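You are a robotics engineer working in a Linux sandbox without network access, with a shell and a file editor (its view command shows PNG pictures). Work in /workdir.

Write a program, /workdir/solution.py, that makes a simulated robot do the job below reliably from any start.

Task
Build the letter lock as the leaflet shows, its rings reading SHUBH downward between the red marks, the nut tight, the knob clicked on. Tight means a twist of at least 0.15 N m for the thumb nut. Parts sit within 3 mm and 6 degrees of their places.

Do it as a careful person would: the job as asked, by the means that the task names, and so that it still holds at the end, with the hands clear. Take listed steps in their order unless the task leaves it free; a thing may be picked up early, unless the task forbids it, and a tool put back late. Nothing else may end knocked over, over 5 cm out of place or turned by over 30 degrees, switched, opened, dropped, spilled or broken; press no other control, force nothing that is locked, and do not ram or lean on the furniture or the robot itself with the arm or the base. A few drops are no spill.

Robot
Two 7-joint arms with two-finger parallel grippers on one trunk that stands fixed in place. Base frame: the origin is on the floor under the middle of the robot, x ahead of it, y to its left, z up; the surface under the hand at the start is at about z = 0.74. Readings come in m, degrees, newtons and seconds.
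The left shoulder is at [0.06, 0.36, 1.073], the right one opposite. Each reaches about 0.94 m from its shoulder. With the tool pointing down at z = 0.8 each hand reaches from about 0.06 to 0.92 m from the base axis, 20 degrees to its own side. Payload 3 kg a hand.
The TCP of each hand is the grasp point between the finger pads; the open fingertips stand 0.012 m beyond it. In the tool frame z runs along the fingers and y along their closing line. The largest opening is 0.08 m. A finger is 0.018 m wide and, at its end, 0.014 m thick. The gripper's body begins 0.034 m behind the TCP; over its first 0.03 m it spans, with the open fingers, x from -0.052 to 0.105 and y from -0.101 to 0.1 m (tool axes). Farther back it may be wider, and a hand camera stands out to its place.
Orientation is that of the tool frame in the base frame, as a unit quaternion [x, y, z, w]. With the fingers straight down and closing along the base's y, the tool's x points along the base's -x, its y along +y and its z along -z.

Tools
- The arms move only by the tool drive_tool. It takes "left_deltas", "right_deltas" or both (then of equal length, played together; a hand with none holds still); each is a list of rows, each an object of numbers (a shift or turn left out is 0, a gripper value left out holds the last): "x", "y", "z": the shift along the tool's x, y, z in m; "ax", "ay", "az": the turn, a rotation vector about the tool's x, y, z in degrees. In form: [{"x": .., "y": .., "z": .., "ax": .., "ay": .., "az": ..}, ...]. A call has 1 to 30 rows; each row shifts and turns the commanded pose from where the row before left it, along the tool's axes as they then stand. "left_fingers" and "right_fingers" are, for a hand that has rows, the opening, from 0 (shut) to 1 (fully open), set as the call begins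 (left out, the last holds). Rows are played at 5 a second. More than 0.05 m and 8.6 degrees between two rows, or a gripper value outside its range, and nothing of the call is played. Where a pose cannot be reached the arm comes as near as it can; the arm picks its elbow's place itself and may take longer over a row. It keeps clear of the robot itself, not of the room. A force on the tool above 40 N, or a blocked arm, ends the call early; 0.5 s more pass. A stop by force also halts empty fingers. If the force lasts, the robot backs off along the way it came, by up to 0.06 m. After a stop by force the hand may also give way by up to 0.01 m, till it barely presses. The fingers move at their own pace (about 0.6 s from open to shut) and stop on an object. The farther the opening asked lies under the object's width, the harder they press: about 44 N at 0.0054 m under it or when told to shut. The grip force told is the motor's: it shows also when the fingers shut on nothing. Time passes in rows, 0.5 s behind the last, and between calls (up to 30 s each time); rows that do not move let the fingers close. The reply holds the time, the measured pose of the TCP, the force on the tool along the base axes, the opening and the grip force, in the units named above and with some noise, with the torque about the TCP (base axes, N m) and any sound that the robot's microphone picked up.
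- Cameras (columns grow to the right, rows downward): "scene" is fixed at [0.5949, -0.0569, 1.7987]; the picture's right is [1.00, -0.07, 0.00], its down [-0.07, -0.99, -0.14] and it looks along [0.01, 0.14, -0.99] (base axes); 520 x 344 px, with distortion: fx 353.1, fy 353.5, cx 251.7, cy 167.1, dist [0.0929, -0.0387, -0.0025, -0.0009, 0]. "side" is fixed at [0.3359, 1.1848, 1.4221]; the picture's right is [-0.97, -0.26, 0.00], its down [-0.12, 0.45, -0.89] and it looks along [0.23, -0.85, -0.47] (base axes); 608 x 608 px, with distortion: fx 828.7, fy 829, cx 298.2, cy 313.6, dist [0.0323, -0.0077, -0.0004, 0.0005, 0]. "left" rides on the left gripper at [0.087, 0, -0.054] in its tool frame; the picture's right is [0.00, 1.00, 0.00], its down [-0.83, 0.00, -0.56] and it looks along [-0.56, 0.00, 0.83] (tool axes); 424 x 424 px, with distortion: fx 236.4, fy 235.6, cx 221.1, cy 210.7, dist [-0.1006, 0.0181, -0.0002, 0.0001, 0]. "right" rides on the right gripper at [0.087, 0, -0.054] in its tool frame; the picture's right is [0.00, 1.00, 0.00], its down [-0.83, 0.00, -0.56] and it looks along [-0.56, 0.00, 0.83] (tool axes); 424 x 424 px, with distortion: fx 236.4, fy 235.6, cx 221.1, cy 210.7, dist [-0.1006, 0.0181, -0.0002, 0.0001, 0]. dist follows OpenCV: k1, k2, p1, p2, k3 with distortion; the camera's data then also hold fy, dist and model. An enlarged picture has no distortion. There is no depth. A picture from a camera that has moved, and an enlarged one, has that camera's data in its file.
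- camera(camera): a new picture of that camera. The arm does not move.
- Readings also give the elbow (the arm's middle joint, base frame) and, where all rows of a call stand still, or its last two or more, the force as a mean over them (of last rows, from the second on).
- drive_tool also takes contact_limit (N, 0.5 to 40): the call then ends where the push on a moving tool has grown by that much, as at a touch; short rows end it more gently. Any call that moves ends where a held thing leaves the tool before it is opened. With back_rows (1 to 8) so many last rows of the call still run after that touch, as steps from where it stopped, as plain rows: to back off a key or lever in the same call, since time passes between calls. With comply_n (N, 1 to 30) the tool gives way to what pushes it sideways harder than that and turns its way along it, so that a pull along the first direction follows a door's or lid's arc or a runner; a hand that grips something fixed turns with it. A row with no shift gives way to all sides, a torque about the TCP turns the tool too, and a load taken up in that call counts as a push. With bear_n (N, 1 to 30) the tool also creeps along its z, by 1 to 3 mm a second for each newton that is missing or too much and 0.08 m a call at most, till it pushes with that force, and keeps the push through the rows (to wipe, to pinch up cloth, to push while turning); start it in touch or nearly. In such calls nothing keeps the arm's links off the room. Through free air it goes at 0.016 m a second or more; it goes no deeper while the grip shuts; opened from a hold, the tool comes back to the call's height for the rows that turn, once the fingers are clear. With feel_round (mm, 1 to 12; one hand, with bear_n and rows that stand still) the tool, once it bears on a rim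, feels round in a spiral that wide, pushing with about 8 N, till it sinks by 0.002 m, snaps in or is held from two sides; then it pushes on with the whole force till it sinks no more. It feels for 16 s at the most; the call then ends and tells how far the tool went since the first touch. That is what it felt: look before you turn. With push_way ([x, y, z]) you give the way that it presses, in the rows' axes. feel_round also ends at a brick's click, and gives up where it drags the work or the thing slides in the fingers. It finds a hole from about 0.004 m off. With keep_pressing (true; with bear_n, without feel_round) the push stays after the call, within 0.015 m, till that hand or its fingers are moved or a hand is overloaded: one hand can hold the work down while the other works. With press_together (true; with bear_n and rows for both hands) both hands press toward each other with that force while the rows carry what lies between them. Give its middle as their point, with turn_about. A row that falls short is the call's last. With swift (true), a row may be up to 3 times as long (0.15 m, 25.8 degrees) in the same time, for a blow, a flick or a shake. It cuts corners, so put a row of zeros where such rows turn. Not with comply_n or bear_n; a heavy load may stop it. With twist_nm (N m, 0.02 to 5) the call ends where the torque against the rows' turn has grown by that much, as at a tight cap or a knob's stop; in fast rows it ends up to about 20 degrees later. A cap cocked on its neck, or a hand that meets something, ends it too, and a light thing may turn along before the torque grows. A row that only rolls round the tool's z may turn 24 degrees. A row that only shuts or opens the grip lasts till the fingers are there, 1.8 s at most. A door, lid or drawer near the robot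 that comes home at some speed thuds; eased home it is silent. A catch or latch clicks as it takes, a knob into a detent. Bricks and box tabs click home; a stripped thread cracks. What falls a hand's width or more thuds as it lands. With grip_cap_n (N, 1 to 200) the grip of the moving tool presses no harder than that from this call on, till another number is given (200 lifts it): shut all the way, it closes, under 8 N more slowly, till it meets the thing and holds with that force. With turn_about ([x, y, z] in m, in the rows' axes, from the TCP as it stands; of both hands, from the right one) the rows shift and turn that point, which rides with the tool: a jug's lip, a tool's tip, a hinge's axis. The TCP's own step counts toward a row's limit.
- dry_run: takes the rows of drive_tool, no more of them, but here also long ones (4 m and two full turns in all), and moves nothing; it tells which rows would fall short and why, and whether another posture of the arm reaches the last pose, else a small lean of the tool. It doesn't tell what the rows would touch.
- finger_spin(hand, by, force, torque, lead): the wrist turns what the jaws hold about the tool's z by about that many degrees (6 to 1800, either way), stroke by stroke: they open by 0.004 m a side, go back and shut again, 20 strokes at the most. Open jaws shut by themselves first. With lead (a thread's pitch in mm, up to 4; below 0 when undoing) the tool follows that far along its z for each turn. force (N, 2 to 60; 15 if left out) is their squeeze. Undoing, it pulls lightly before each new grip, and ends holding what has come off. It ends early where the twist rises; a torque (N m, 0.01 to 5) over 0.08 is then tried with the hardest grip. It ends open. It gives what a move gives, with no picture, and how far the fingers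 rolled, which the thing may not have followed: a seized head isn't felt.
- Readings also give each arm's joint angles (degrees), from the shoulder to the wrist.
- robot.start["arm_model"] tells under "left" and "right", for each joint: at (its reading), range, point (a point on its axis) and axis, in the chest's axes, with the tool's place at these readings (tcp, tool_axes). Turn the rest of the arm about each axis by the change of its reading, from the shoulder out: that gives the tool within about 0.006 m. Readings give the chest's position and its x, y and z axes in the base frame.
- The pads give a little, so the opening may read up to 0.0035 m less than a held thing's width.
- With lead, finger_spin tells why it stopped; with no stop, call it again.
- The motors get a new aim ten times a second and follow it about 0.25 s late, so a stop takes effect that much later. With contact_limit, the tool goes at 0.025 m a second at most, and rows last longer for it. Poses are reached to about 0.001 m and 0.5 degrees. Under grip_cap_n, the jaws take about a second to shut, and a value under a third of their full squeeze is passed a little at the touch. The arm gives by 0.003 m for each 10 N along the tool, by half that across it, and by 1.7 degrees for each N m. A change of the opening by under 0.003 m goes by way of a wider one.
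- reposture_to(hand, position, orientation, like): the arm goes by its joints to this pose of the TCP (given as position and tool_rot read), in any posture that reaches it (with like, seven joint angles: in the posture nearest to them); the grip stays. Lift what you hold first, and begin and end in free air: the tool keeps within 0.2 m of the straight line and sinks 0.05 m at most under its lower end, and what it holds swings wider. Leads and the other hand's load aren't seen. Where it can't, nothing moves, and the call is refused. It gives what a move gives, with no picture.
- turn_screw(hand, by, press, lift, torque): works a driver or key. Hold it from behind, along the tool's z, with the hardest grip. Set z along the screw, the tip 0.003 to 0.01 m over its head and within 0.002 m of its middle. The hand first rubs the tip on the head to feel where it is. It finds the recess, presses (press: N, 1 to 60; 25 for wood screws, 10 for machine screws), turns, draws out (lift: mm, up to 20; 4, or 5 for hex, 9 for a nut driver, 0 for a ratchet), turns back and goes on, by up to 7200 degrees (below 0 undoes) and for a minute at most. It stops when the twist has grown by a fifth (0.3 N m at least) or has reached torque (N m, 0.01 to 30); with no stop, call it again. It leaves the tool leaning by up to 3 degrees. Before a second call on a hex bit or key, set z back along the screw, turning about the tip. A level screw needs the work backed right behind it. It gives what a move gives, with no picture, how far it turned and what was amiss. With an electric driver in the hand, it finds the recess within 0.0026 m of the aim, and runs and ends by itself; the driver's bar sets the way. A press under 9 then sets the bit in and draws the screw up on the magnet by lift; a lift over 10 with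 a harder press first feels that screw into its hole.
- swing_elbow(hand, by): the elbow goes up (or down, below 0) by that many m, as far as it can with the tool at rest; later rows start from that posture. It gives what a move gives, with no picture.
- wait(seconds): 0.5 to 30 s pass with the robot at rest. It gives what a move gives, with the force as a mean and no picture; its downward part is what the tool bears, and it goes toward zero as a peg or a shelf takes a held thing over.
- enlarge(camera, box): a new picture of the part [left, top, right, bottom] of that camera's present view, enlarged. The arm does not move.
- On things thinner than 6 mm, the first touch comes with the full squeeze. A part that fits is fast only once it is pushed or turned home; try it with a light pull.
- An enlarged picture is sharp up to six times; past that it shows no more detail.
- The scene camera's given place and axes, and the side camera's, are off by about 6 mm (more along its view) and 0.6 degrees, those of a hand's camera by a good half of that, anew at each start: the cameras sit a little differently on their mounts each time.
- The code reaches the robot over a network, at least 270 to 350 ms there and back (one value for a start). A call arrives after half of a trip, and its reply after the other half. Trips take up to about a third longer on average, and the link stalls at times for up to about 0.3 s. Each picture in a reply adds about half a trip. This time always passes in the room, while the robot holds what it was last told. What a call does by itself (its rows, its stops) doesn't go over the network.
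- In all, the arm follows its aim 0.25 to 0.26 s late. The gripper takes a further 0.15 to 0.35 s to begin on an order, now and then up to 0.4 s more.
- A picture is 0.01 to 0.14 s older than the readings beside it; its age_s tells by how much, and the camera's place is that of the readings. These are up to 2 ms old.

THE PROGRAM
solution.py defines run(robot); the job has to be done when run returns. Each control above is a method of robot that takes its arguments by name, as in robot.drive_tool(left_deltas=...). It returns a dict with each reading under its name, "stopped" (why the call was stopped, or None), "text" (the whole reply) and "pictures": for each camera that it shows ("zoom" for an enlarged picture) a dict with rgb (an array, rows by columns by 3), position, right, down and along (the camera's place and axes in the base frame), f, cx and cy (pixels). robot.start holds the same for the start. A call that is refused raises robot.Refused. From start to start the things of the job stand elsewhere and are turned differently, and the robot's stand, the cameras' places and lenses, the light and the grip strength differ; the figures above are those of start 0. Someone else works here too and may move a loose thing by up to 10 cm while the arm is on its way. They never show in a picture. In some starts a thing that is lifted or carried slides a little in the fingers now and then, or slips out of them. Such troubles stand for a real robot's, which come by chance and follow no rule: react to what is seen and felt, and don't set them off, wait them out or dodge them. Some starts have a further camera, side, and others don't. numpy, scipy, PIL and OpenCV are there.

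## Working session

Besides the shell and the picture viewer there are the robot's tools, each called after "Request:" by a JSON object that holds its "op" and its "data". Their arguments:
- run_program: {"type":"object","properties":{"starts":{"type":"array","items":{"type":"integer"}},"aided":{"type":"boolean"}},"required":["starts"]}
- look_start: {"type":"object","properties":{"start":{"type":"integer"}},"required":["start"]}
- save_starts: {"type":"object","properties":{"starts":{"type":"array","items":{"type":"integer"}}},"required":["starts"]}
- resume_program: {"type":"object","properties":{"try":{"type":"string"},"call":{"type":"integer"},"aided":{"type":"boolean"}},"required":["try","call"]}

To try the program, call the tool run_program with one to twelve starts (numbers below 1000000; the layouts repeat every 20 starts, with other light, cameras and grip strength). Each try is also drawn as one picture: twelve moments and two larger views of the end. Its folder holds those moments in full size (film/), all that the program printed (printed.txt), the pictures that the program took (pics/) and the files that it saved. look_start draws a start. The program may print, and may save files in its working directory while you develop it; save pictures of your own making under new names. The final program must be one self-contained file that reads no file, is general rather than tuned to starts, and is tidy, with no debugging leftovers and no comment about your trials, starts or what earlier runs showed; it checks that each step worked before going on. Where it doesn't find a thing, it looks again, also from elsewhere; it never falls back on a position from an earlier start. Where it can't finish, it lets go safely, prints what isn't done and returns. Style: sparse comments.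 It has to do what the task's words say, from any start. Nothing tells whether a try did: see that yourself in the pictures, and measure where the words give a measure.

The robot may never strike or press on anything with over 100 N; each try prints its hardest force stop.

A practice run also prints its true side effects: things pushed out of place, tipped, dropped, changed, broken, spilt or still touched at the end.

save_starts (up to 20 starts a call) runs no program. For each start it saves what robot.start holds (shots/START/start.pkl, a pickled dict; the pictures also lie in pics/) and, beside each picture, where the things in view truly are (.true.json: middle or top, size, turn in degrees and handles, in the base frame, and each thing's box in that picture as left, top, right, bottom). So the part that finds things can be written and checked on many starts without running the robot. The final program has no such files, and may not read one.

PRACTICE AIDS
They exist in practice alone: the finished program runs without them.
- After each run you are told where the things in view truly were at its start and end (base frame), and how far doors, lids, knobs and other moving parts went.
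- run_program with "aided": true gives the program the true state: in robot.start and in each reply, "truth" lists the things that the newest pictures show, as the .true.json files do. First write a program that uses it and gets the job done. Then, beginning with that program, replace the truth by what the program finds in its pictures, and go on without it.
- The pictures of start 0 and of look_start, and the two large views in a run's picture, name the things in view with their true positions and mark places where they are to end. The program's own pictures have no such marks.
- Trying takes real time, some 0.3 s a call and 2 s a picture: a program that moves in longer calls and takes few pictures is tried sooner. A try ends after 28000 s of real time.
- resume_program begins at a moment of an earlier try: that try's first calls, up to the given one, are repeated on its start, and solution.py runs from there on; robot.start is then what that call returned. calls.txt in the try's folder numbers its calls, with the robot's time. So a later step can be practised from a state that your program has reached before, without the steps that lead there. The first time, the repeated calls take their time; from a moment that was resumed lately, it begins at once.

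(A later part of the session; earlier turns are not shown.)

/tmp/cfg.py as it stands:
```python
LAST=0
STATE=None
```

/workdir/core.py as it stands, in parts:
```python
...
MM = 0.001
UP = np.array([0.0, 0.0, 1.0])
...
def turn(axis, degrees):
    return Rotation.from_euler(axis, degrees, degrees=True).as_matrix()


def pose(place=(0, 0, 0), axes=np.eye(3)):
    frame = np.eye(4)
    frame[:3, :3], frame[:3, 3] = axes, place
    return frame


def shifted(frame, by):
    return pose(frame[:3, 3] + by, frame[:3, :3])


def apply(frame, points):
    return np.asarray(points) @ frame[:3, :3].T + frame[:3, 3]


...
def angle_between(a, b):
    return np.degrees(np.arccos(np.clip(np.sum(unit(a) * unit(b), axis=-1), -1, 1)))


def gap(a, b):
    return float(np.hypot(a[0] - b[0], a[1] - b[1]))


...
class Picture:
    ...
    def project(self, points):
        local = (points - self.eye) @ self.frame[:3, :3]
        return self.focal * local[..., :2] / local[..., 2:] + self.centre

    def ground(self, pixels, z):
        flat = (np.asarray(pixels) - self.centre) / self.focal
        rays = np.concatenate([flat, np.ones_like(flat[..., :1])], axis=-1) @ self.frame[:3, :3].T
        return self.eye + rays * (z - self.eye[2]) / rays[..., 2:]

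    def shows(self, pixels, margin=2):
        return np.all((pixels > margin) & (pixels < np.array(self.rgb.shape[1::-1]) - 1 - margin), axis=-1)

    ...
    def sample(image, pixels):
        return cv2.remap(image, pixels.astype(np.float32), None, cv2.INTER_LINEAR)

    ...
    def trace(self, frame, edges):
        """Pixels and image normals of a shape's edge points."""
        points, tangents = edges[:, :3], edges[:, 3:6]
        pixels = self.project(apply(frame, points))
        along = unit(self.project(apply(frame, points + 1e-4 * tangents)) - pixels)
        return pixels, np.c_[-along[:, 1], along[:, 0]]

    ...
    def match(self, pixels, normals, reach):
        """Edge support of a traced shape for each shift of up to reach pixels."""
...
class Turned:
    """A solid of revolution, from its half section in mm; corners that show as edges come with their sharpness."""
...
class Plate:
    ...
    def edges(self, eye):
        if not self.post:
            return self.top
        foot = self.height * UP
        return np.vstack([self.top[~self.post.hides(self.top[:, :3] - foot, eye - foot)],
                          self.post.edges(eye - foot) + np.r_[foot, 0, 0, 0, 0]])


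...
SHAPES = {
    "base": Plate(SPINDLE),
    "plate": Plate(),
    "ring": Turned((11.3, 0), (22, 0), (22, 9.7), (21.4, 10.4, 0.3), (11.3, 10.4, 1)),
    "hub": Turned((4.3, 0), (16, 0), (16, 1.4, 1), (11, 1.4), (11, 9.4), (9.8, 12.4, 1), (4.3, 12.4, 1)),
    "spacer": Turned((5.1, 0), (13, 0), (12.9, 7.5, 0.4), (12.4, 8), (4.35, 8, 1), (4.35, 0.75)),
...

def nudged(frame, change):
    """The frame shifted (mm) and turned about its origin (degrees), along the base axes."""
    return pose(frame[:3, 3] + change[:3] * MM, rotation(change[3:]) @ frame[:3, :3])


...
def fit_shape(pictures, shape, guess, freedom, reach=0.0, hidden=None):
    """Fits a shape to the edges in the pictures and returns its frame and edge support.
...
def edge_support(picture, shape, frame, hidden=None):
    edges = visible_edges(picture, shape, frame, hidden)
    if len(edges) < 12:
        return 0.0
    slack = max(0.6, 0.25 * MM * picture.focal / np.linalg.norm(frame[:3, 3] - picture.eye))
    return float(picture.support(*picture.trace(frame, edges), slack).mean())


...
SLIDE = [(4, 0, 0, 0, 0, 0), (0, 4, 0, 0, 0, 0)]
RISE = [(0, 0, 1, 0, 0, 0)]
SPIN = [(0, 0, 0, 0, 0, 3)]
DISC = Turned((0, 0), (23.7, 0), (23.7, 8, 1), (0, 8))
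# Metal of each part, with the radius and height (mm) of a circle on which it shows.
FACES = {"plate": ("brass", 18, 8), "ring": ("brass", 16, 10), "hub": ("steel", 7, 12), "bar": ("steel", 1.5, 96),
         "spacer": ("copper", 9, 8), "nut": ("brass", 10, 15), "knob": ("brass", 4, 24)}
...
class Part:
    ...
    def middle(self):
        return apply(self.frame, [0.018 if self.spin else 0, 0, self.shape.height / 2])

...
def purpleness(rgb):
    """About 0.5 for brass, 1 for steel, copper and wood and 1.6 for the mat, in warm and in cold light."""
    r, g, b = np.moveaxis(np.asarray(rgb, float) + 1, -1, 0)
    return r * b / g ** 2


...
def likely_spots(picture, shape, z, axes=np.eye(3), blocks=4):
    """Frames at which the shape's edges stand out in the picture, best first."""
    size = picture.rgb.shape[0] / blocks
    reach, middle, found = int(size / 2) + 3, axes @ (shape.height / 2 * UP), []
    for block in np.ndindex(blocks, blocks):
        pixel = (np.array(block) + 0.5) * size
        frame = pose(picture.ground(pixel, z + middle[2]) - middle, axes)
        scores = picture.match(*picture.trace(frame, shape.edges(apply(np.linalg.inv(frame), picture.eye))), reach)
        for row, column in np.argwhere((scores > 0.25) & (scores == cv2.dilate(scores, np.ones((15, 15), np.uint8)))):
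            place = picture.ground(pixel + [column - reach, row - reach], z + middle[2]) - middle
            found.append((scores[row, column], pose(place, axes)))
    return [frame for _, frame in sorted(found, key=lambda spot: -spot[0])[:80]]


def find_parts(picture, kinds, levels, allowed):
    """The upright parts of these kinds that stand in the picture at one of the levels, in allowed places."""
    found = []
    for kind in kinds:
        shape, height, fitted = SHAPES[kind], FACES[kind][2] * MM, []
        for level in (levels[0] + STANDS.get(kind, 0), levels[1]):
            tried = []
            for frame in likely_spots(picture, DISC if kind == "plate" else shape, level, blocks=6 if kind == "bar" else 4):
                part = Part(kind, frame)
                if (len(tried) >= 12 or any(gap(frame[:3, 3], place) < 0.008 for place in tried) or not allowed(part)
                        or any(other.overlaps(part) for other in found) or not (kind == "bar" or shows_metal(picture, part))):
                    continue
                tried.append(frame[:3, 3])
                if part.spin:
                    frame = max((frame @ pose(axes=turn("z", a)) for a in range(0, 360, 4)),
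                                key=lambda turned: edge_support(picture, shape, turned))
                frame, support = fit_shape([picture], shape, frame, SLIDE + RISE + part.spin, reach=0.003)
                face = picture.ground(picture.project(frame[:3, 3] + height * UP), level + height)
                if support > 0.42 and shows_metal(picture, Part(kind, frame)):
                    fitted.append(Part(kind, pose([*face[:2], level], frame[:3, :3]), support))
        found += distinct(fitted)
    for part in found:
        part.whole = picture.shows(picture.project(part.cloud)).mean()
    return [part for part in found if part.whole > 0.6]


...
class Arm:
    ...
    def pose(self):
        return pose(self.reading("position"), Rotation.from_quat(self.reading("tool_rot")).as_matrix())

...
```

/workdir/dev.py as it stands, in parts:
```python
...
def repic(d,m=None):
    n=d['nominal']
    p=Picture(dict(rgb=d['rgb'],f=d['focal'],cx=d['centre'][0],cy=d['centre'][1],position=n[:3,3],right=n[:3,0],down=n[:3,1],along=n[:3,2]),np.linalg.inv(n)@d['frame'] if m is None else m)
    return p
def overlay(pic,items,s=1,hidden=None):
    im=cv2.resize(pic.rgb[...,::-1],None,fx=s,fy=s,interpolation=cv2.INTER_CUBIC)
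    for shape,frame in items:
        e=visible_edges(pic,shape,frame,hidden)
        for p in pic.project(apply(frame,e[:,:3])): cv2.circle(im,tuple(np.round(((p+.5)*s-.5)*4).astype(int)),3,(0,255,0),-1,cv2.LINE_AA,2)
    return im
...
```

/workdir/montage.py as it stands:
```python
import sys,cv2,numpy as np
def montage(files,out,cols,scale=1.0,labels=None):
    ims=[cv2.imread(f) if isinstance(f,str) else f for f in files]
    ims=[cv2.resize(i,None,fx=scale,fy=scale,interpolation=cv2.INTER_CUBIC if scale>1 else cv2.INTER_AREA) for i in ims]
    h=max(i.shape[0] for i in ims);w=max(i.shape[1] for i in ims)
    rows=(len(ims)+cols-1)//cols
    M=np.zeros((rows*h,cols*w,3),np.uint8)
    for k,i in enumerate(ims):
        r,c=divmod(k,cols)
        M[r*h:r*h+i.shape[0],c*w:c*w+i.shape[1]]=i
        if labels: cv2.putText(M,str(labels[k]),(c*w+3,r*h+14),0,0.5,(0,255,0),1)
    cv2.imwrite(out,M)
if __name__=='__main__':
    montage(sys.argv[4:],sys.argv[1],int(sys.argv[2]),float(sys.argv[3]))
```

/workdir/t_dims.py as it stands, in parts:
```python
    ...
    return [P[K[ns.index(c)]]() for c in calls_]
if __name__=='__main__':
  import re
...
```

Request:
{"op": "run_program", "data": {"starts": [10,11,13,14], "aided": true}}

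```text
start 10: the program ran to its end; ended at 1062 s after 401 calls; force stops 0; side effects: lock nut was dropped, not set down; lock bar was dropped, not set down; lock ring2 was dropped, not set down; lock ring0 was dropped, not set down; lock plate was dropped, not set down; picture: runs/013_start10/film.png
truly, at the start (base frame, m): steel hub middle [0.562, 0.149, 0.764], turned 106.0 degrees; letter ring middle [0.556, -0.069, 0.763], turned 122.0 degrees; steel hub middle [0.574, 0.231, 0.764], turned -90.0 degrees; letter ring middle [0.569, -0.156, 0.763], turned 0.0 degrees; steel hub middle [0.574, 0.299, 0.764], turned -90.0 degrees; letter ring middle [0.574, -0.243, 0.763], turned -130.0 degrees; steel hub middle [0.644, 0.179, 0.764], turned -21.0 degrees; letter ring middle [0.649, -0.126, 0.763], turned 40.0 degrees; steel hub middle [0.644, 0.265, 0.764], turned -90.0 degrees; letter ring middle [0.649, -0.204, 0.763], turned -70.0 degrees; copper spacer middle [0.72, 0.033, 0.762], turned -132.0 degrees; shackle bar middle [0.734, -0.102, 0.811], turned -90.0 degrees; end plate middle [0.734, 0.2, 0.771], turned -90.0 degrees; thumb nut middle [0.734, -0.177, 0.767], turned -90.0 degrees; bar knob middle [0.734, -0.242, 0.771], turned -90.0 degrees; lock spindle middle [0.629, 0.045, 0.812], turned -90.0 degrees
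truly, at the end (base frame, m): steel hub middle [0.748, 0.099, 0.764], turned -130.0 degrees; letter ring middle [0.52, 0.111, 0.763], turned -53.0 degrees; steel hub middle [0.567, 0.214, 0.764], turned -91.0 degrees; letter ring middle [0.572, -0.143, 0.78], turned 71.0 degrees; steel hub middle [0.629, 0.291, 0.769], turned -158.0 degrees; letter ring middle [0.673, -0.2, 0.771], turned -128.0 degrees; steel hub middle [0.644, 0.179, 0.764], turned -21.0 degrees; letter ring middle [0.649, -0.126, 0.763], turned 40.0 degrees; steel hub middle [0.644, 0.265, 0.764], turned -90.0 degrees; letter ring middle [0.649, -0.204, 0.763], turned -70.0 degrees; copper spacer middle [0.746, 0.007, 0.762], turned -134.0 degrees; shackle bar middle [0.292, 0.106, 0.747], turned -2.0 degrees; end plate middle [0.705, 0.377, 0.762], turned 1.0 degrees; thumb nut middle [0.581, 0.094, 0.772], turned -97.0 degrees; bar knob middle [0.531, 0.017, 0.771], turned -91.0 degrees; lock spindle middle [0.629, 0.045, 0.812], turned -90.0 degrees

start 11: the program ran to its end; ended at 959 s after 375 calls; force stops 0; side effects: lock ring0 was dropped, not set down; lock nut was dropped, not set down; lock ring1 was dropped, not set down; lock ring2 was dropped, not set down; lock bar was dropped, not set down; picture: runs/013_start11/film.png
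truly, at the start (base frame, m): steel hub middle [0.574, 0.063, 0.764], turned -90.0 degrees; letter ring middle [0.574, -0.187, 0.763], turned -20.0 degrees; steel hub middle [0.574, 0.131, 0.764], turned -90.0 degrees; letter ring middle [0.574, -0.265, 0.763], turned 110.0 degrees; steel hub middle [0.574, 0.199, 0.764], turned -90.0 degrees; letter ring middle [0.574, -0.343, 0.763], turned -130.0 degrees; steel hub middle [0.661, 0.111, 0.764], turned 73.0 degrees; letter ring middle [0.649, -0.226, 0.763], turned 40.0 degrees; steel hub middle [0.644, 0.165, 0.764], turned -90.0 degrees; letter ring middle [0.66, -0.31, 0.763], turned -169.0 degrees; copper spacer middle [0.694, 0.008, 0.762], turned -78.0 degrees; shackle bar middle [0.734, -0.202, 0.811], turned -90.0 degrees; end plate middle [0.734, 0.1, 0.771], turned -90.0 degrees; thumb nut middle [0.734, -0.277, 0.767], turned -90.0 degrees; bar knob middle [0.717, -0.322, 0.771], turned 92.0 degrees; lock spindle middle [0.629, -0.055, 0.812], turned -90.0 degrees
truly, at the end (base frame, m): steel hub middle [0.57, 0.058, 0.764], turned -90.0 degrees; letter ring middle [0.705, 0.213, 0.768], turned -175.0 degrees; steel hub middle [0.53, 0.135, 0.764], turned -90.0 degrees; letter ring middle [0.555, -0.264, 0.78], turned 60.0 degrees; steel hub middle [0.539, 0.139, 0.777], turned -90.0 degrees; letter ring middle [0.651, -0.296, 0.774], turned -130.0 degrees; steel hub middle [0.661, 0.111, 0.764], turned 73.0 degrees; letter ring middle [0.649, -0.226, 0.763], turned 40.0 degrees; steel hub middle [0.644, 0.165, 0.764], turned -90.0 degrees; letter ring middle [0.66, -0.31, 0.763], turned -169.0 degrees; copper spacer middle [0.654, 0.07, 0.762], turned -86.0 degrees; shackle bar middle [0.533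, -0.044, 0.806], turned -90.0 degrees; end plate middle [0.714, 0.244, 0.762], turned -18.0 degrees; thumb nut middle [0.73, -0.064, 0.767], turned -90.0 degrees; bar knob middle [0.737, -0.128, 0.771], turned 173.0 degrees; lock spindle middle [0.629, -0.055, 0.812], turned -90.0 degrees

start 13: the program ran to its end; ended at 885 s after 338 calls; force stops 0; side effects: lock nut was dropped, not set down; lock plate was dropped, not set down; lock ring0 was dropped, not set down; lock ring1 was dropped, not set down; lock bar was dropped, not set down; picture: runs/013_start13/film.png
truly, at the start (base frame, m): steel hub middle [0.574, 0.113, 0.764], turned -90.0 degrees; letter ring middle [0.574, -0.137, 0.763], turned -20.0 degrees; steel hub middle [0.574, 0.181, 0.764], turned -90.0 degrees; letter ring middle [0.574, -0.215, 0.763], turned 110.0 degrees; steel hub middle [0.574, 0.249, 0.764], turned -90.0 degrees; letter ring middle [0.574, -0.293, 0.763], turned -130.0 degrees; steel hub middle [0.644, 0.147, 0.764], turned -90.0 degrees; letter ring middle [0.649, -0.176, 0.763], turned 40.0 degrees; steel hub middle [0.644, 0.215, 0.764], turned -90.0 degrees; letter ring middle [0.649, -0.254, 0.763], turned -70.0 degrees; copper spacer middle [0.526, 0.073, 0.762], turned 5.0 degrees; shackle bar middle [0.734, -0.152, 0.811], turned -90.0 degrees; end plate middle [0.734, 0.15, 0.771], turned -90.0 degrees; thumb nut middle [0.734, -0.227, 0.767], turned -90.0 degrees; bar knob middle [0.734, -0.292, 0.771], turned -90.0 degrees; lock spindle middle [0.629, -0.005, 0.812], turned -90.0 degrees
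truly, at the end (base frame, m): steel hub middle [0.589, 0.108, 0.764], turned -79.0 degrees; letter ring middle [0.696, -0.052, 0.763], turned -142.0 degrees; steel hub middle [0.567, 0.201, 0.764], turned -54.0 degrees; letter ring middle [0.659, -0.256, 0.774], turned 107.0 degrees; steel hub middle [0.574, 0.249, 0.764], turned -90.0 degrees; letter ring middle [0.574, -0.293, 0.763], turned -130.0 degrees; steel hub middle [0.644, 0.147, 0.764], turned -90.0 degrees; letter ring middle [0.649, -0.176, 0.763], turned 40.0 degrees; steel hub middle [0.644, 0.215, 0.764], turned -90.0 degrees; letter ring middle [0.649, -0.254, 0.763], turned -70.0 degrees; copper spacer middle [0.526, 0.073, 0.762], turned 5.0 degrees; shackle bar middle [0.528, 0.007, 0.806], turned -90.0 degrees; end plate middle [0.704, 0.327, 0.762], turned 0.0 degrees; thumb nut middle [0.727, 0.01, 0.767], turned -90.0 degrees; bar knob middle [0.725, -0.384, 0.771], turned -104.0 degrees; lock spindle middle [0.629, -0.005, 0.812], turned -90.0 degrees

start 14: the program ran to its end; ended at 917 s after 344 calls; force stops 0; side effects: lock spacer is still touched; lock ring0 was dropped, not set down; lock nut was dropped, not set down; lock ring1 was dropped, not set down; picture: runs/013_start14/film.png
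truly, at the start (base frame, m): steel hub middle [0.624, 0.113, 0.764], turned -90.0 degrees; letter ring middle [0.624, -0.137, 0.763], turned -20.0 degrees; steel hub middle [0.624, 0.181, 0.764], turned -90.0 degrees; letter ring middle [0.604, -0.232, 0.763], turned -41.0 degrees; steel hub middle [0.622, 0.269, 0.764], turned 95.0 degrees; letter ring middle [0.632, -0.309, 0.763], turned -131.0 degrees; steel hub middle [0.694, 0.147, 0.764], turned -90.0 degrees; letter ring middle [0.699, -0.176, 0.763], turned 40.0 degrees; steel hub middle [0.694, 0.215, 0.764], turned -90.0 degrees; letter ring middle [0.709, -0.274, 0.763], turned -60.0 degrees; copper spacer middle [0.792, 0.354, 0.762], turned -22.0 degrees; shackle bar middle [0.784, -0.152, 0.811], turned -90.0 degrees; end plate middle [0.784, 0.15, 0.771], turned -90.0 degrees; thumb nut middle [0.784, -0.227, 0.767], turned -90.0 degrees; bar knob middle [0.784, -0.292, 0.771], turned -90.0 degrees; lock spindle middle [0.679, -0.005, 0.812], turned -90.0 degrees
truly, at the end (base frame, m): steel hub middle [0.6, 0.105, 0.764], turned -108.0 degrees; letter ring middle [0.615, -0.13, 0.763], turned -22.0 degrees; steel hub middle [0.647, 0.176, 0.764], turned -95.0 degrees; letter ring middle [0.573, 0.064, 0.763], turned 92.0 degrees; steel hub middle [0.622, 0.269, 0.764], turned 95.0 degrees; letter ring middle [0.632, -0.309, 0.763], turned -131.0 degrees; steel hub middle [0.694, 0.147, 0.764], turned -90.0 degrees; letter ring middle [0.699, -0.176, 0.763], turned 40.0 degrees; steel hub middle [0.694, 0.215, 0.764], turned -90.0 degrees; letter ring middle [0.709, -0.274, 0.763], turned -60.0 degrees; copper spacer middle [0.759, 0.069, 0.888], turned -22.0 degrees; shackle bar middle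 [0.784, -0.152, 0.811], turned -90.0 degrees; end plate middle [0.798, 0.107, 0.767], turned 1.0 degrees; thumb nut middle [0.776, -0.052, 0.767], turned -89.0 degrees; bar knob middle [0.602, -0.002, 0.767], turned -121.0 degrees; lock spindle middle [0.679, -0.005, 0.812], turned -90.0 degrees
Trouble('the left arm did not get to its place')
```

```bash
cd /workdir; for s in 10 11 13 14; do echo "-- $s"; grep 'drop\|TROUBLE\|lost\|noplan\| base ' runs/013_start$s/log.txt | cut -c12-130; done; python3 - <<'P'
from dev import *
ims=[]
for f in sorted(glob.glob('runs/013_*/drop_*.pkl')):
    d=pickle.load(open(f,'rb'))
    if d['truth']['tilt']>3 or d['truth']['centre'][2]>.773:
        im=cv2.resize(d['pics'][1]['rgb'][...,::-1],(260,260))
        cv2.putText(im,f[14:16]+'/'+f[-6:-4]+f" {d['kind']} {d['truth']['tilt']}",(3,16),0,.55,(255,255,255),2)
        ims.append(im)
while len(ims)%6: ims.append(ims[0]*0)
cv2.imwrite('v/m.png',np.vstack([np.hstack(ims[i:i+6]) for i in range(0,len(ims),6)]))
P
```

```text
-- 10
 base [628.6  63.5 763.6] -89.99 0.63 0.67
 drop bar 0 [528.2  54.7 883.6] -> [524. 106. 765.] tilt 90 yaw -176.00 thud
 drop knob 0 [531.   18.4 884.4] -> [531.  17. 771.] tilt 0 yaw -91.00 thud
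 drop ring 0 [548.9 -61.7 883.7] -> [549. -62. 763.] tilt 0 yaw 122.00 thud
 drop hub 0 [747.8  99.4 883.3] -> [748.  99. 764.] tilt 0 yaw -130.00 None
 drop nut 0 [528.8  98.2 882.9] -> [581.  94. 772.] tilt 120 yaw -97.00 thud
 drop plate 0 [686.2 377.1 884. ] -> [705. 377. 762.] tilt 0 yaw 1.00 thud
 drop ring 80 [ 580.  -145.9  898.7] -> [ 572. -143.  780.] tilt 90 yaw 71.00 thud
 drop hub 80 [566.2 215.3 882.9] -> [567. 214. 764.] tilt 0 yaw -91.00 thud
 drop ring 110 [537.7  85.3 978.3] -> [520. 111. 763.] tilt 180 yaw -53.00 thud
 drop hub 110 [552.  298.9 958.3] -> [629. 291. 769.] tilt 120 yaw -158.00 thud
 drop spacer 100 [736.7  13.3 922.2] -> [746.   7. 762.] tilt 0 yaw -134.00 thud
 drop ring -1 [ 669.5 -200.1  885.2] -> [ 673. -200.  771.] tilt 24 yaw -128.00 thud
 noplan hub
-- 11
 base [628.8 -36.8 764. ] -90.08 0.63 0.62
 drop bar 0 [533.1 -43.3 884.9] -> [533. -44. 806.] tilt 0 yaw -90.00 None
 TROUBLE the right arm was stopped: stopped in row 15 (right hand): the held thing left the tool; the commanded pose is
 drop ring 0 [ 550.2 -162.7  882.9] -> [ 550. -162.  763.] tilt 0 yaw 128.00 thud
 drop hub 0 [570.1  58.3 884.9] -> [570.  58. 764.] tilt 0 yaw -90.00 thud
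 drop nut 0 [729.5 -62.7 882.5] -> [730. -64. 767.] tilt 0 yaw -90.00 thud
 TROUBLE the left arm was stopped: stopped in row 16 (left hand): the held thing left the tool; the commanded pose is n
 drop ring 80 [ 562.6 -267.4  900.8] -> [ 555. -264.  780.] tilt 90 yaw 60.00 thud
 drop hub 80 [566.2 134.7 899.8] -> [530. 135. 764.] tilt 180 yaw -90.00 thud
 drop ring 110 [694.9 248.4 979.3] -> [705. 213. 768.] tilt 166 yaw -175.00 thud
 noplan hub
 drop spacer 100 [639.3  62.9 924.8] -> [654.  70. 762.] tilt 0 yaw -86.00 thud
 drop ring -1 [ 650.8 -295.9  881.5] -> [ 651. -296.  774.] tilt 0 yaw -130.00 thud
 drop hub -1 [539.3 138.8 885. ] -> [539. 139. 777.] tilt 0 yaw -90.00 thud
-- 13
 base [628.8  13.3 764.7] -90.36 0.32 0.56
 drop bar 0 [528.    7.9 884.6] -> [528.   7. 806.] tilt 0 yaw -90.00 None
 TROUBLE the knob is no longer where it was seen
 drop ring 0 [ 549.1 -110.3  885.8] -> [ 549. -110.  763.] tilt 0 yaw -142.00 thud
 drop hub 0 [588.4 107.8 884.2] -> [589. 108. 764.] tilt 0 yaw -79.00 None
 drop nut 0 [727.5  10.  885.5] -> [727.  10. 767.] tilt 0 yaw -90.00 thud
 drop plate 0 [686.1 327.4 883.8] -> [704. 327. 762.] tilt 0 yaw 0.00 thud
 drop ring 80 [ 575.1 -198.7  898.6] -> [ 587. -214.  763.] tilt 0 yaw 107.00 thud
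 drop hub 80 [560.  179.1 897.7] -> [567. 201. 764.] tilt 0 yaw -54.00 thud
 drop ring 110 [717.5 -67.1 913.4] -> [696. -52. 763.] tilt 0 yaw -142.00 None
 noplan hub
 noplan spacer
 drop ring -1 [ 658.5 -255.6  885.1] -> [ 659. -256.  774.] tilt 0 yaw 107.00 thud
 noplan hub
-- 14
 base [678.8  12.3 764.3] -90.38 0.51 0.61
 TROUBLE no bar was found
 drop knob 0 [578.7   6.1 882. ] -> [602.  -2. 767.] tilt 90 yaw -121.00 thud
 TROUBLE the ring is no longer where it was seen
 drop hub 0 [600.6 107.  883.2] -> [600. 105. 764.] tilt 0 yaw -108.00 thud
 drop nut 0 [776.3 -51.2 880.8] -> [776. -52. 767.] tilt 0 yaw -89.00 thud
 drop plate 0 [779.2 108.3 883. ] -> [798. 107. 767.] tilt 14 yaw 1.00 thud
 drop ring 80 [ 617.5 -130.1  885.8] -> [ 615. -130.  763.] tilt 0 yaw -22.00 None
 drop hub 80 [632.5 183.4 893.8] -> [647. 176. 764.] tilt 0 yaw -95.00 thud
 drop ring 110 [586.2  36.3 976.9] -> [573.  64. 763.] tilt 180 yaw 92.00 thud
 noplan hub
 TROUBLE the left arm did not get to its place
ROUBLE', e); job.recover()
```

View /workdir/v/m.png

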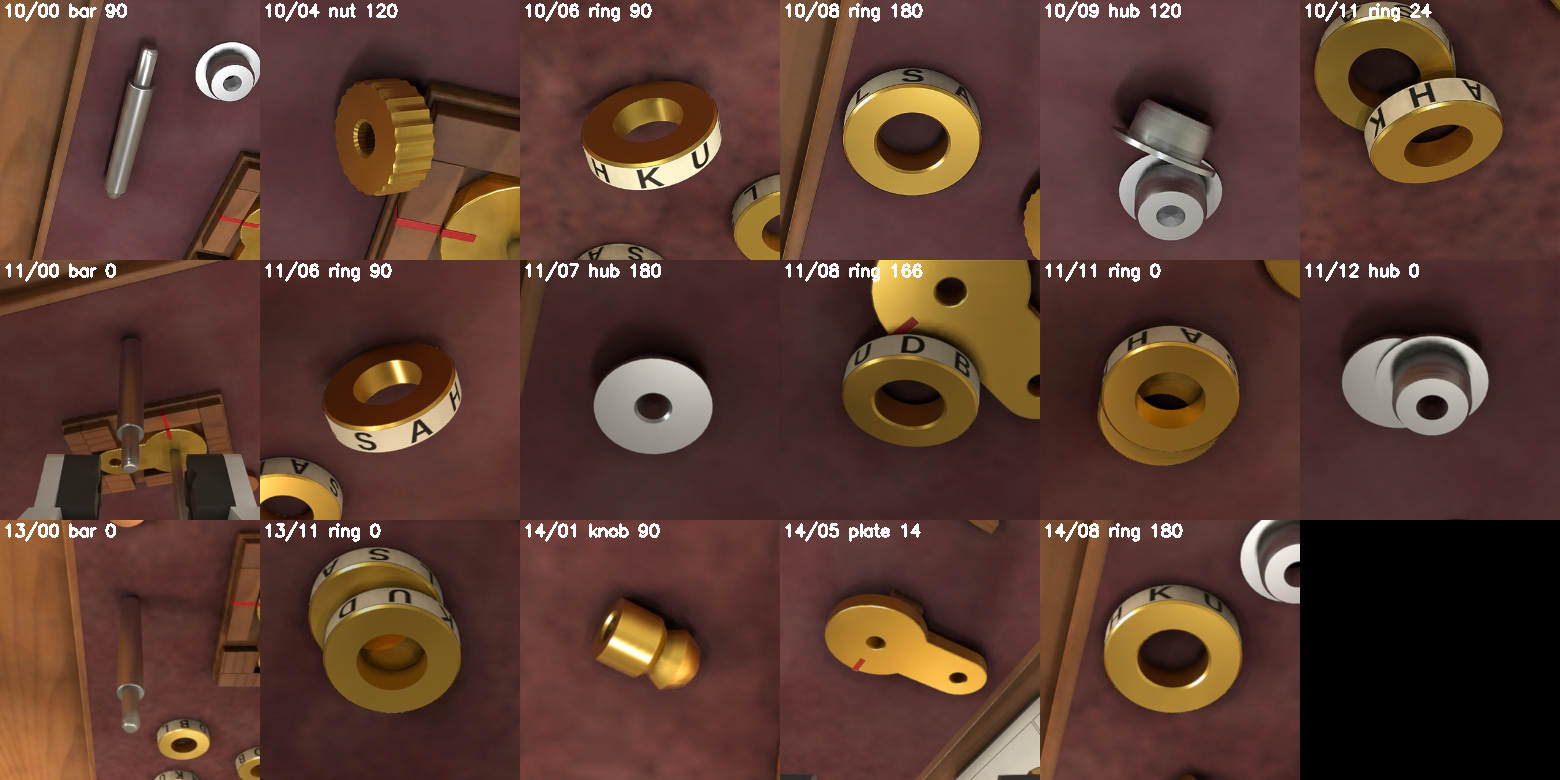

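```bash
cd /workdir && cp -r src src_v12 && python3 - <<'P'
s=open('src/b_vision.py').read()
s=s.replace('''        if not self.post:
            return self.top
''','''        if not self.post:
            return self.top if eye[2] > 0 else self.top * [1, 1, 0, 1, 1, 1, 1]
''')
old=s[s.index('    "ring": Turned'):s.index('def nudged')]
new='''    "ring": Turned((11.3, 0, 1), (21.4, 0, 0.3), (22, 0.7), (22, 9.7), (21.4, 10.4, 0.3), (11.3, 10.4, 1)),
    "hub": Turned((5.1, 0, 1), (16, 0, 1), (16, 1.4, 1), (11, 1.4), (11, 9.4), (9.8, 12.4, 1), (4.3, 12.4, 1), (4.3, 0.8)),
    "spacer": Turned((5.1, 0, 1), (12.6, 0, 0.4), (13, 0.4), (12.9, 7.5, 0.4), (12.4, 8), (4.35, 8, 1), (4.35, 0.75)),
    "nut": Turned((4.5, 0, 1), (15, 0, 1), (15, 11.5, 1), (8, 16.3), (0, 18), (0, 12), (4.5, 12)),
    "knob": Turned((4.5, 0, 1), (8.5, 0, 1), (8.5, 12, 1), (5.5, 15), (8.5, 19.5, 1), (5.5, 24.7), (0, 26.4), (0, 11),
                   (4.5, 11)),
    "bar": Turned((0, 0), (3, 0, 1), (4, 1), (4, 7), (6.5, 7, 1), (6.5, 77, 1), (4, 77), (4, 94.3), (2.7, 96, 1), (0, 96)),
}


def lit_edges(shape, frame, eye):
    """The edges that show from the eye, without those in the shadow at the very bottom."""
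    edges = shape.edges(apply(np.linalg.inv(frame), eye))
    return edges[edges[:, :3] @ frame[2, :3] > (shape.cloud @ frame[2, :3]).min() + 0.001]


def visible_edges(picture, shape, frame, hidden=None):
    edges = lit_edges(shape, frame, picture.eye)
    points = apply(frame, edges[:, :3])
    return edges[picture.shows(picture.project(points)) & ~(hidden(points) if hidden else np.False_)]


'''
s=s.replace(old,new)
open('src/b_vision.py','w').write(s)
s=open('src/bb_parts.py').read()
s=s.replace('''    reach, middle, found = int(size / 2) + 3, axes @ (shape.height / 2 * UP), []
    for block in np.ndindex(blocks, blocks):
        pixel = (np.array(block) + 0.5) * size
        frame = pose(picture.ground(pixel, z + middle[2]) - middle, axes)
        scores = picture.match(*picture.trace(frame, shape.edges(apply(np.linalg.inv(frame), picture.eye))), reach)
        for row, column in np.argwhere((scores > 0.25) & (scores == cv2.dilate(scores, np.ones((15, 15), np.uint8)))):
            place = picture.ground(pixel + [column - reach, row - reach], z + middle[2]) - middle
            found.append((scores[row, column], pose(place, axes)))
    return [frame for _, frame in sorted(found, key=lambda spot: -spot[0])[:80]]
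''','''    reach, middle, found = int(size / 2) + 3, axes @ (shape.height / 2 * UP), []
    z = z + middle[2] - (shape.cloud @ axes[2]).min()
    for block in np.ndindex(blocks, blocks):
        pixel = (np.array(block) + 0.5) * size
        frame = pose(picture.ground(pixel, z) - middle, axes)
        scores = picture.match(*picture.trace(frame, lit_edges(shape, frame, picture.eye)), reach)
        for row, column in np.argwhere((scores > 0.25) & (scores == cv2.dilate(scores, np.ones((15, 15), np.uint8)))):
            found.append((scores[row, column], pose(picture.ground(pixel + [column - reach, row - reach], z) - middle, axes)))
    return sorted(found, key=lambda spot: -spot[0])[:80]
''')
s=s.replace('''"""Frames at which the shape's edges stand out in the picture, best first."""''','''"""Scores and frames at which the shape, resting at height z, stands out in the picture; best first."""''')
s=s.replace("            for frame in likely_spots(picture, DISC","            for _, frame in likely_spots(picture, DISC")
s=s.replace('DISC = Turned((0, 0), (23.7, 0), (23.7, 8, 1), (0, 8))','DISC = Turned((0, 0), (23.7, 0), (23.7, 8, 1), (0, 8))')
open('src/bb_parts.py','w').write(s)
P
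./build.sh /tmp/cfg.py devtail.py; cat > exp_fallen.py <<'P'
from dev import *
import core
TILT = [(0, 0, 0, 6, 0, 0), (0, 0, 0, 0, 6, 0)]
def attitudes(kind):
    size = Part(kind, np.eye(4)).size
    tilts = {"bar": (65, 90, 115), "plate": (0, 20), "ring": (0, 22, 45, 68, 90), "spacer": (0, 25, 55, 90)}.get(kind, (0, 25, 55, 90, 120, 155, 180))
    return [turn("z", a) @ turn("y", tilt) for tilt in tilts
            for a in np.linspace(0, 360, 1 + int(1000 * size * np.sin(np.radians(tilt))), endpoint=False)]
def metal_share(picture, part):
    pts = part.cloud; px = picture.project(pts); ok = picture.shows(px)
    rgb = picture.sample(picture.rgb, px[ok][None])[0].astype(float)
    purple, pale = purpleness(rgb), (rgb[:, 2] + 1) / (rgb[:, 0] + 1)
    glare = (rgb[:, 0] > 200) & (rgb[:, 1] > 175)
    m = {"brass": purple < 0.8, "steel": (0.8 < purple) & (purple < 1.25) & (pale > 0.6), "copper": (0.75 < purple) & (purple < 1.5) & (pale < 0.55)}[FACES[part.kind][0]]
    return (m | glare).mean()
def find_fallen(picture, kind, level, allowed):
    shape = SHAPES[kind]
    spots = sorted((spot for axes in attitudes(kind) for spot in likely_spots(picture, DISC if kind == "plate" else shape, level, axes, 3)[:12]), key=lambda spot: -spot[0])
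    tried, fitted = [], []
    for _, frame in spots:
        part = Part(kind, frame)
        place = apply(frame, shape.height / 2 * UP)
        if len(tried) >= 60 or sum(gap(place, other) < 0.008 for other in tried) >= 8 or not allowed(part) or metal_share(picture, part) < 0.25:
            continue
        tried.append(place)
        if part.spin:
            frame = max((frame @ pose(axes=turn("z", a)) for a in range(0, 360, 4)), key=lambda turned: edge_support(picture, shape, turned))
        fitted.append(Part(kind, *fit_shape([picture], shape, frame, SLIDE + RISE + TILT + SPIN, reach=0.002)))
    return sorted(fitted, key=lambda p: -p.support)
def settle(pictures, guesses):
    out = []
    for part in guesses:
        ray = pictures[0].eye - part.middle; ray /= ray[2]
        frame = max((shifted(part.frame, h * ray) for h in np.arange(-0.022, 0.04, 0.002)), key=lambda f: sum(edge_support(p, part.shape, f) for p in pictures[1:]))
        for reach in (0.003, 0):
            frame = fit_shape(pictures, part.shape, frame, SLIDE + [(0,0,4,0,0,0)] + TILT + SPIN, reach=reach)[0]
        out.append(Part(part.kind, frame, np.mean([edge_support(p, part.shape, frame) for p in pictures])))
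    return sorted(out, key=lambda p: -p.support)
def one(f):
    d=pickle.load(open(f,'rb')); t=d['truth']; c=np.array(t['centre']); kind=d['kind']
    pics=[repic(p) for p in d['pics']]
    known=[Part(k,fr) for k,fr in d['loose']]
    t0=time.time()
    allowed=lambda p: all(gap(p.middle,o.middle)>.006 for o in known if o.kind==kind) 
    F=find_fallen(pics[0],kind,.7585,allowed); t1=time.time()
    groups=[]
    for p in F:
        for g in groups:
            if gap(g[0].middle,p.middle)<.012: g.append(p);break
        else: groups.append([p])
    rank=[i for i,g in enumerate(groups) if gap(g[0].middle,c)<.015]
    if not rank: return f,f'{kind} {t["tilt"]} NOT FOUND',None
    S=settle(pics,groups[rank[0]][:8]); b=S[0]
    tilt=lambda p:angle_between(p.frame[:3,2],UP)
    alt=[p for p in S if angle_between(p.frame[:3,2],b.frame[:3,2])>15]
    txt=f"{kind} {t['tilt']} rank {rank[0]} {groups[rank[0]][0].support:.2f} (others {[round(g[0].support,2) for i,g in enumerate(groups[:3]) if i!=rank[0]]}) -> err {((b.middle-c)/MM).round(1)} tilt {tilt(b):.0f} sup {b.support:.2f} metal {metal_share(pics[0],b):.2f}"+(f" alt {tilt(alt[0]):.0f} {alt[0].support:.2f}" if alt else '')+f" t {t1-t0:.0f}+{time.time()-t1:.0f}"
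    return f,txt,cv2.resize(overlay(pics[1],[(b.shape,b.frame)]),(260,260))
if __name__=='__main__':
    from multiprocessing import Pool
    cv2.setNumThreads(1)
    fs=[f for f in sorted(glob.glob('runs/013_*/drop_*.pkl')) if (lambda d:d['truth']['tilt']>3 or (d['truth']['centre'][2]>.773 and d['kind']!='bar'))(pickle.load(open(f,'rb')))]
    ims=[]
    for f,txt,im in Pool(os.cpu_count()).imap(one,fs):
        print(f[14:16],f[-6:-4],txt); ims.append(im if im is not None else np.zeros((260,260,3),np.uint8))
    while len(ims)%6: ims.append(ims[0]*0)
    cv2.imwrite('v/m.png',np.vstack([np.hstack(ims[i:i+6]) for i in range(0,len(ims),6)]))
P
nproc; time OMP_NUM_THREADS=1 python3 exp_fallen.py
```

```text
1237 solution.py
2
10 00 bar 90 rank 1 0.30 (others [0.33, 0.29]) -> err [-0.7  0.2 -0.1] tilt 90 sup 0.42 metal 0.95 alt 105 0.22 t 11+2
10 04 nut 120 rank 0 0.69 (others [0.44, 0.4]) -> err [-5.5  0.7  3.5] tilt 62 sup 0.50 metal 0.75 alt 118 0.45 t 4+2
10 06 ring 90 rank 1 0.48 (others [0.77, 0.42]) -> err [-1.2  0.3  1.5] tilt 92 sup 0.48 metal 0.39 alt 87 0.44 t 6+1
10 08 ring 180 rank 0 0.68 (others [0.36, 0.22]) -> err [ 0.1 -0.  -0.4] tilt 3 sup 0.67 metal 0.93 t 5+2
10 09 hub 120 rank 0 0.55 (others [0.37, 0.27]) -> err [-0.4  0.5  0.1] tilt 120 sup 0.60 metal 0.67 alt 166 0.16 t 5+2
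10 11 ring 24 rank 0 0.46 (others [0.31, 0.25]) -> err [0.5 0.1 0.7] tilt 23 sup 0.64 metal 0.86 alt 10 0.29 t 6+3
11 06 ring 90 NOT FOUND
11 07 hub 180 rank 0 0.76 (others [0.53, 0.51]) -> err [ 0.2 -0.6  0.8] tilt 180 sup 0.70 metal 0.98 t 6+2
11 08 ring 166 rank 0 0.63 (others [0.46, 0.4]) -> err [-0.1 -0.3 -0.4] tilt 13 sup 0.59 metal 0.93 alt 8 0.26 t 5+2
11 11 ring 0 rank 0 0.68 (others [0.4, 0.32]) -> err [-0.4  0.1  0. ] tilt 0 sup 0.74 metal 0.93 alt 20 0.34 t 6+3
11 12 hub 0 rank 0 0.64 (others [0.5, 0.5]) -> err [-0.2 -0.2  0.3] tilt 1 sup 0.70 metal 1.00 alt 172 0.36 t 5+2
13 11 ring 0 rank 0 0.64 (others [0.57, 0.32]) -> err [-0.3  0.5  0.1] tilt 0 sup 0.65 metal 0.95 alt 20 0.26 t 6+2
14 01 knob 90 rank 1 0.51 (others [0.61, 0.45]) -> err [ 0.5  0.1 -0.2] tilt 91 sup 0.53 metal 0.72 alt 3 0.28 t 4+2
14 05 plate 14 rank 0 0.66 (others [0.33, 0.32]) -> err [-0.1  0.2 -0.2] tilt 14 sup 0.54 metal 0.75 alt 23 0.23 t 5+1
14 08 ring 180 rank 0 0.84 (others [0.6, 0.48]) -> err [0.1 0.2 0.1] tilt 1 sup 0.64 metal 0.94 t 5+2
real	0m59.630s
user	1m55.965s
sys	0m0.209s
```

View /workdir/v/m.png

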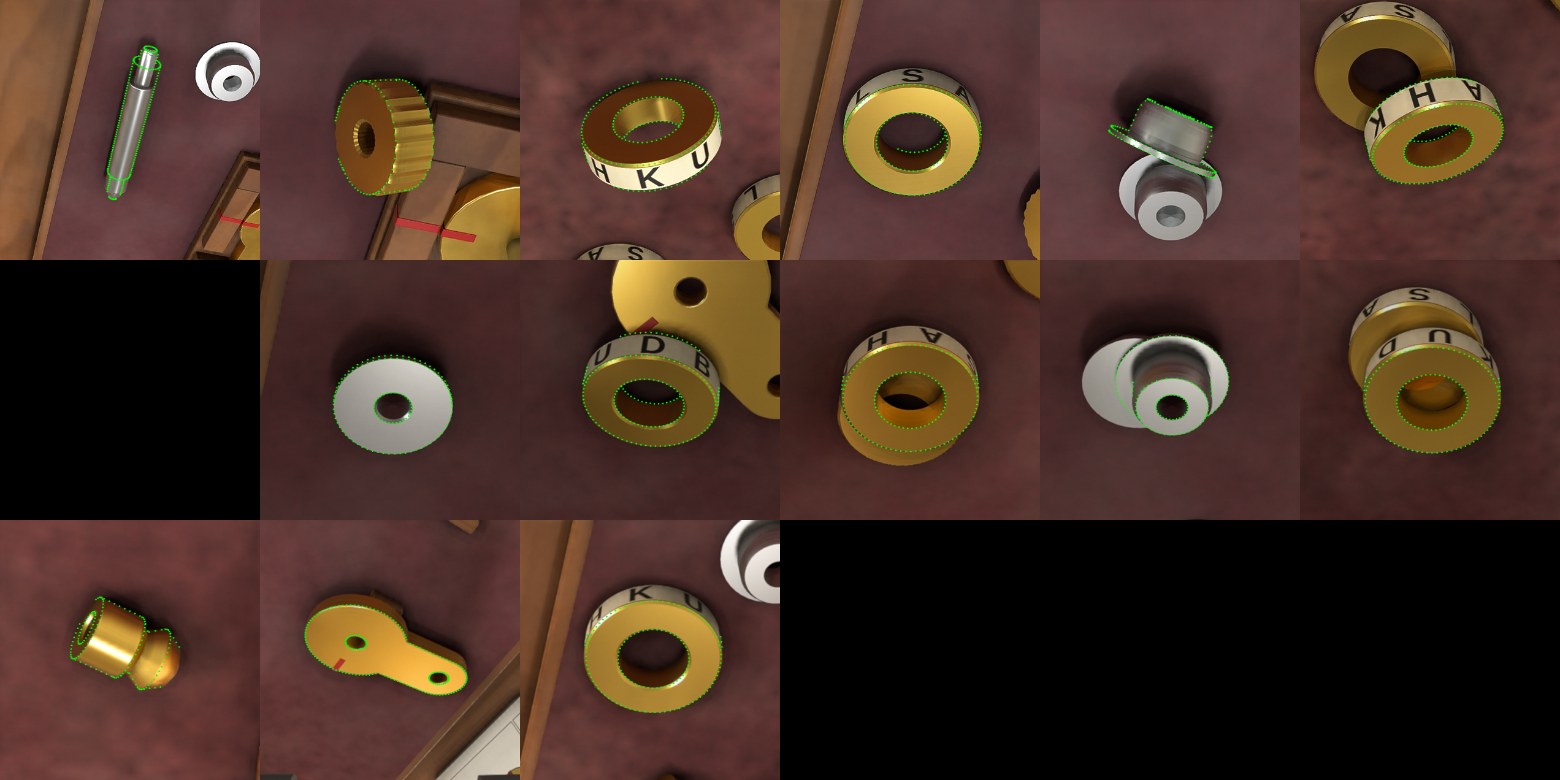

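```bash
cd /workdir && python3 - <<'P'
from dev import *
ims=[]
for f in ['runs/013_start10/drop_00.pkl','runs/013_start10/drop_04.pkl','runs/013_start11/drop_06.pkl','runs/013_start14/drop_01.pkl']:
    d=pickle.load(open(f,'rb')); c=np.array(d['truth']['centre']); col=[]
    for i in (0,2):
        p=repic(d['pics'][i]); x,y=p.project(c); s=(0.06 if d['kind']=='bar' else .03)*p.focal/np.linalg.norm(p.eye-c)
        M=np.float32([[175/s,0,175-x*175/s],[0,175/s,175-y*175/s]])
        col.append(cv2.warpAffine(p.rgb[...,::-1],M,(350,350),flags=cv2.INTER_CUBIC))
    ims.append(np.vstack(col))
cv2.imwrite('v/a.png',np.hstack(ims))
P
```

```text
(no output)
```

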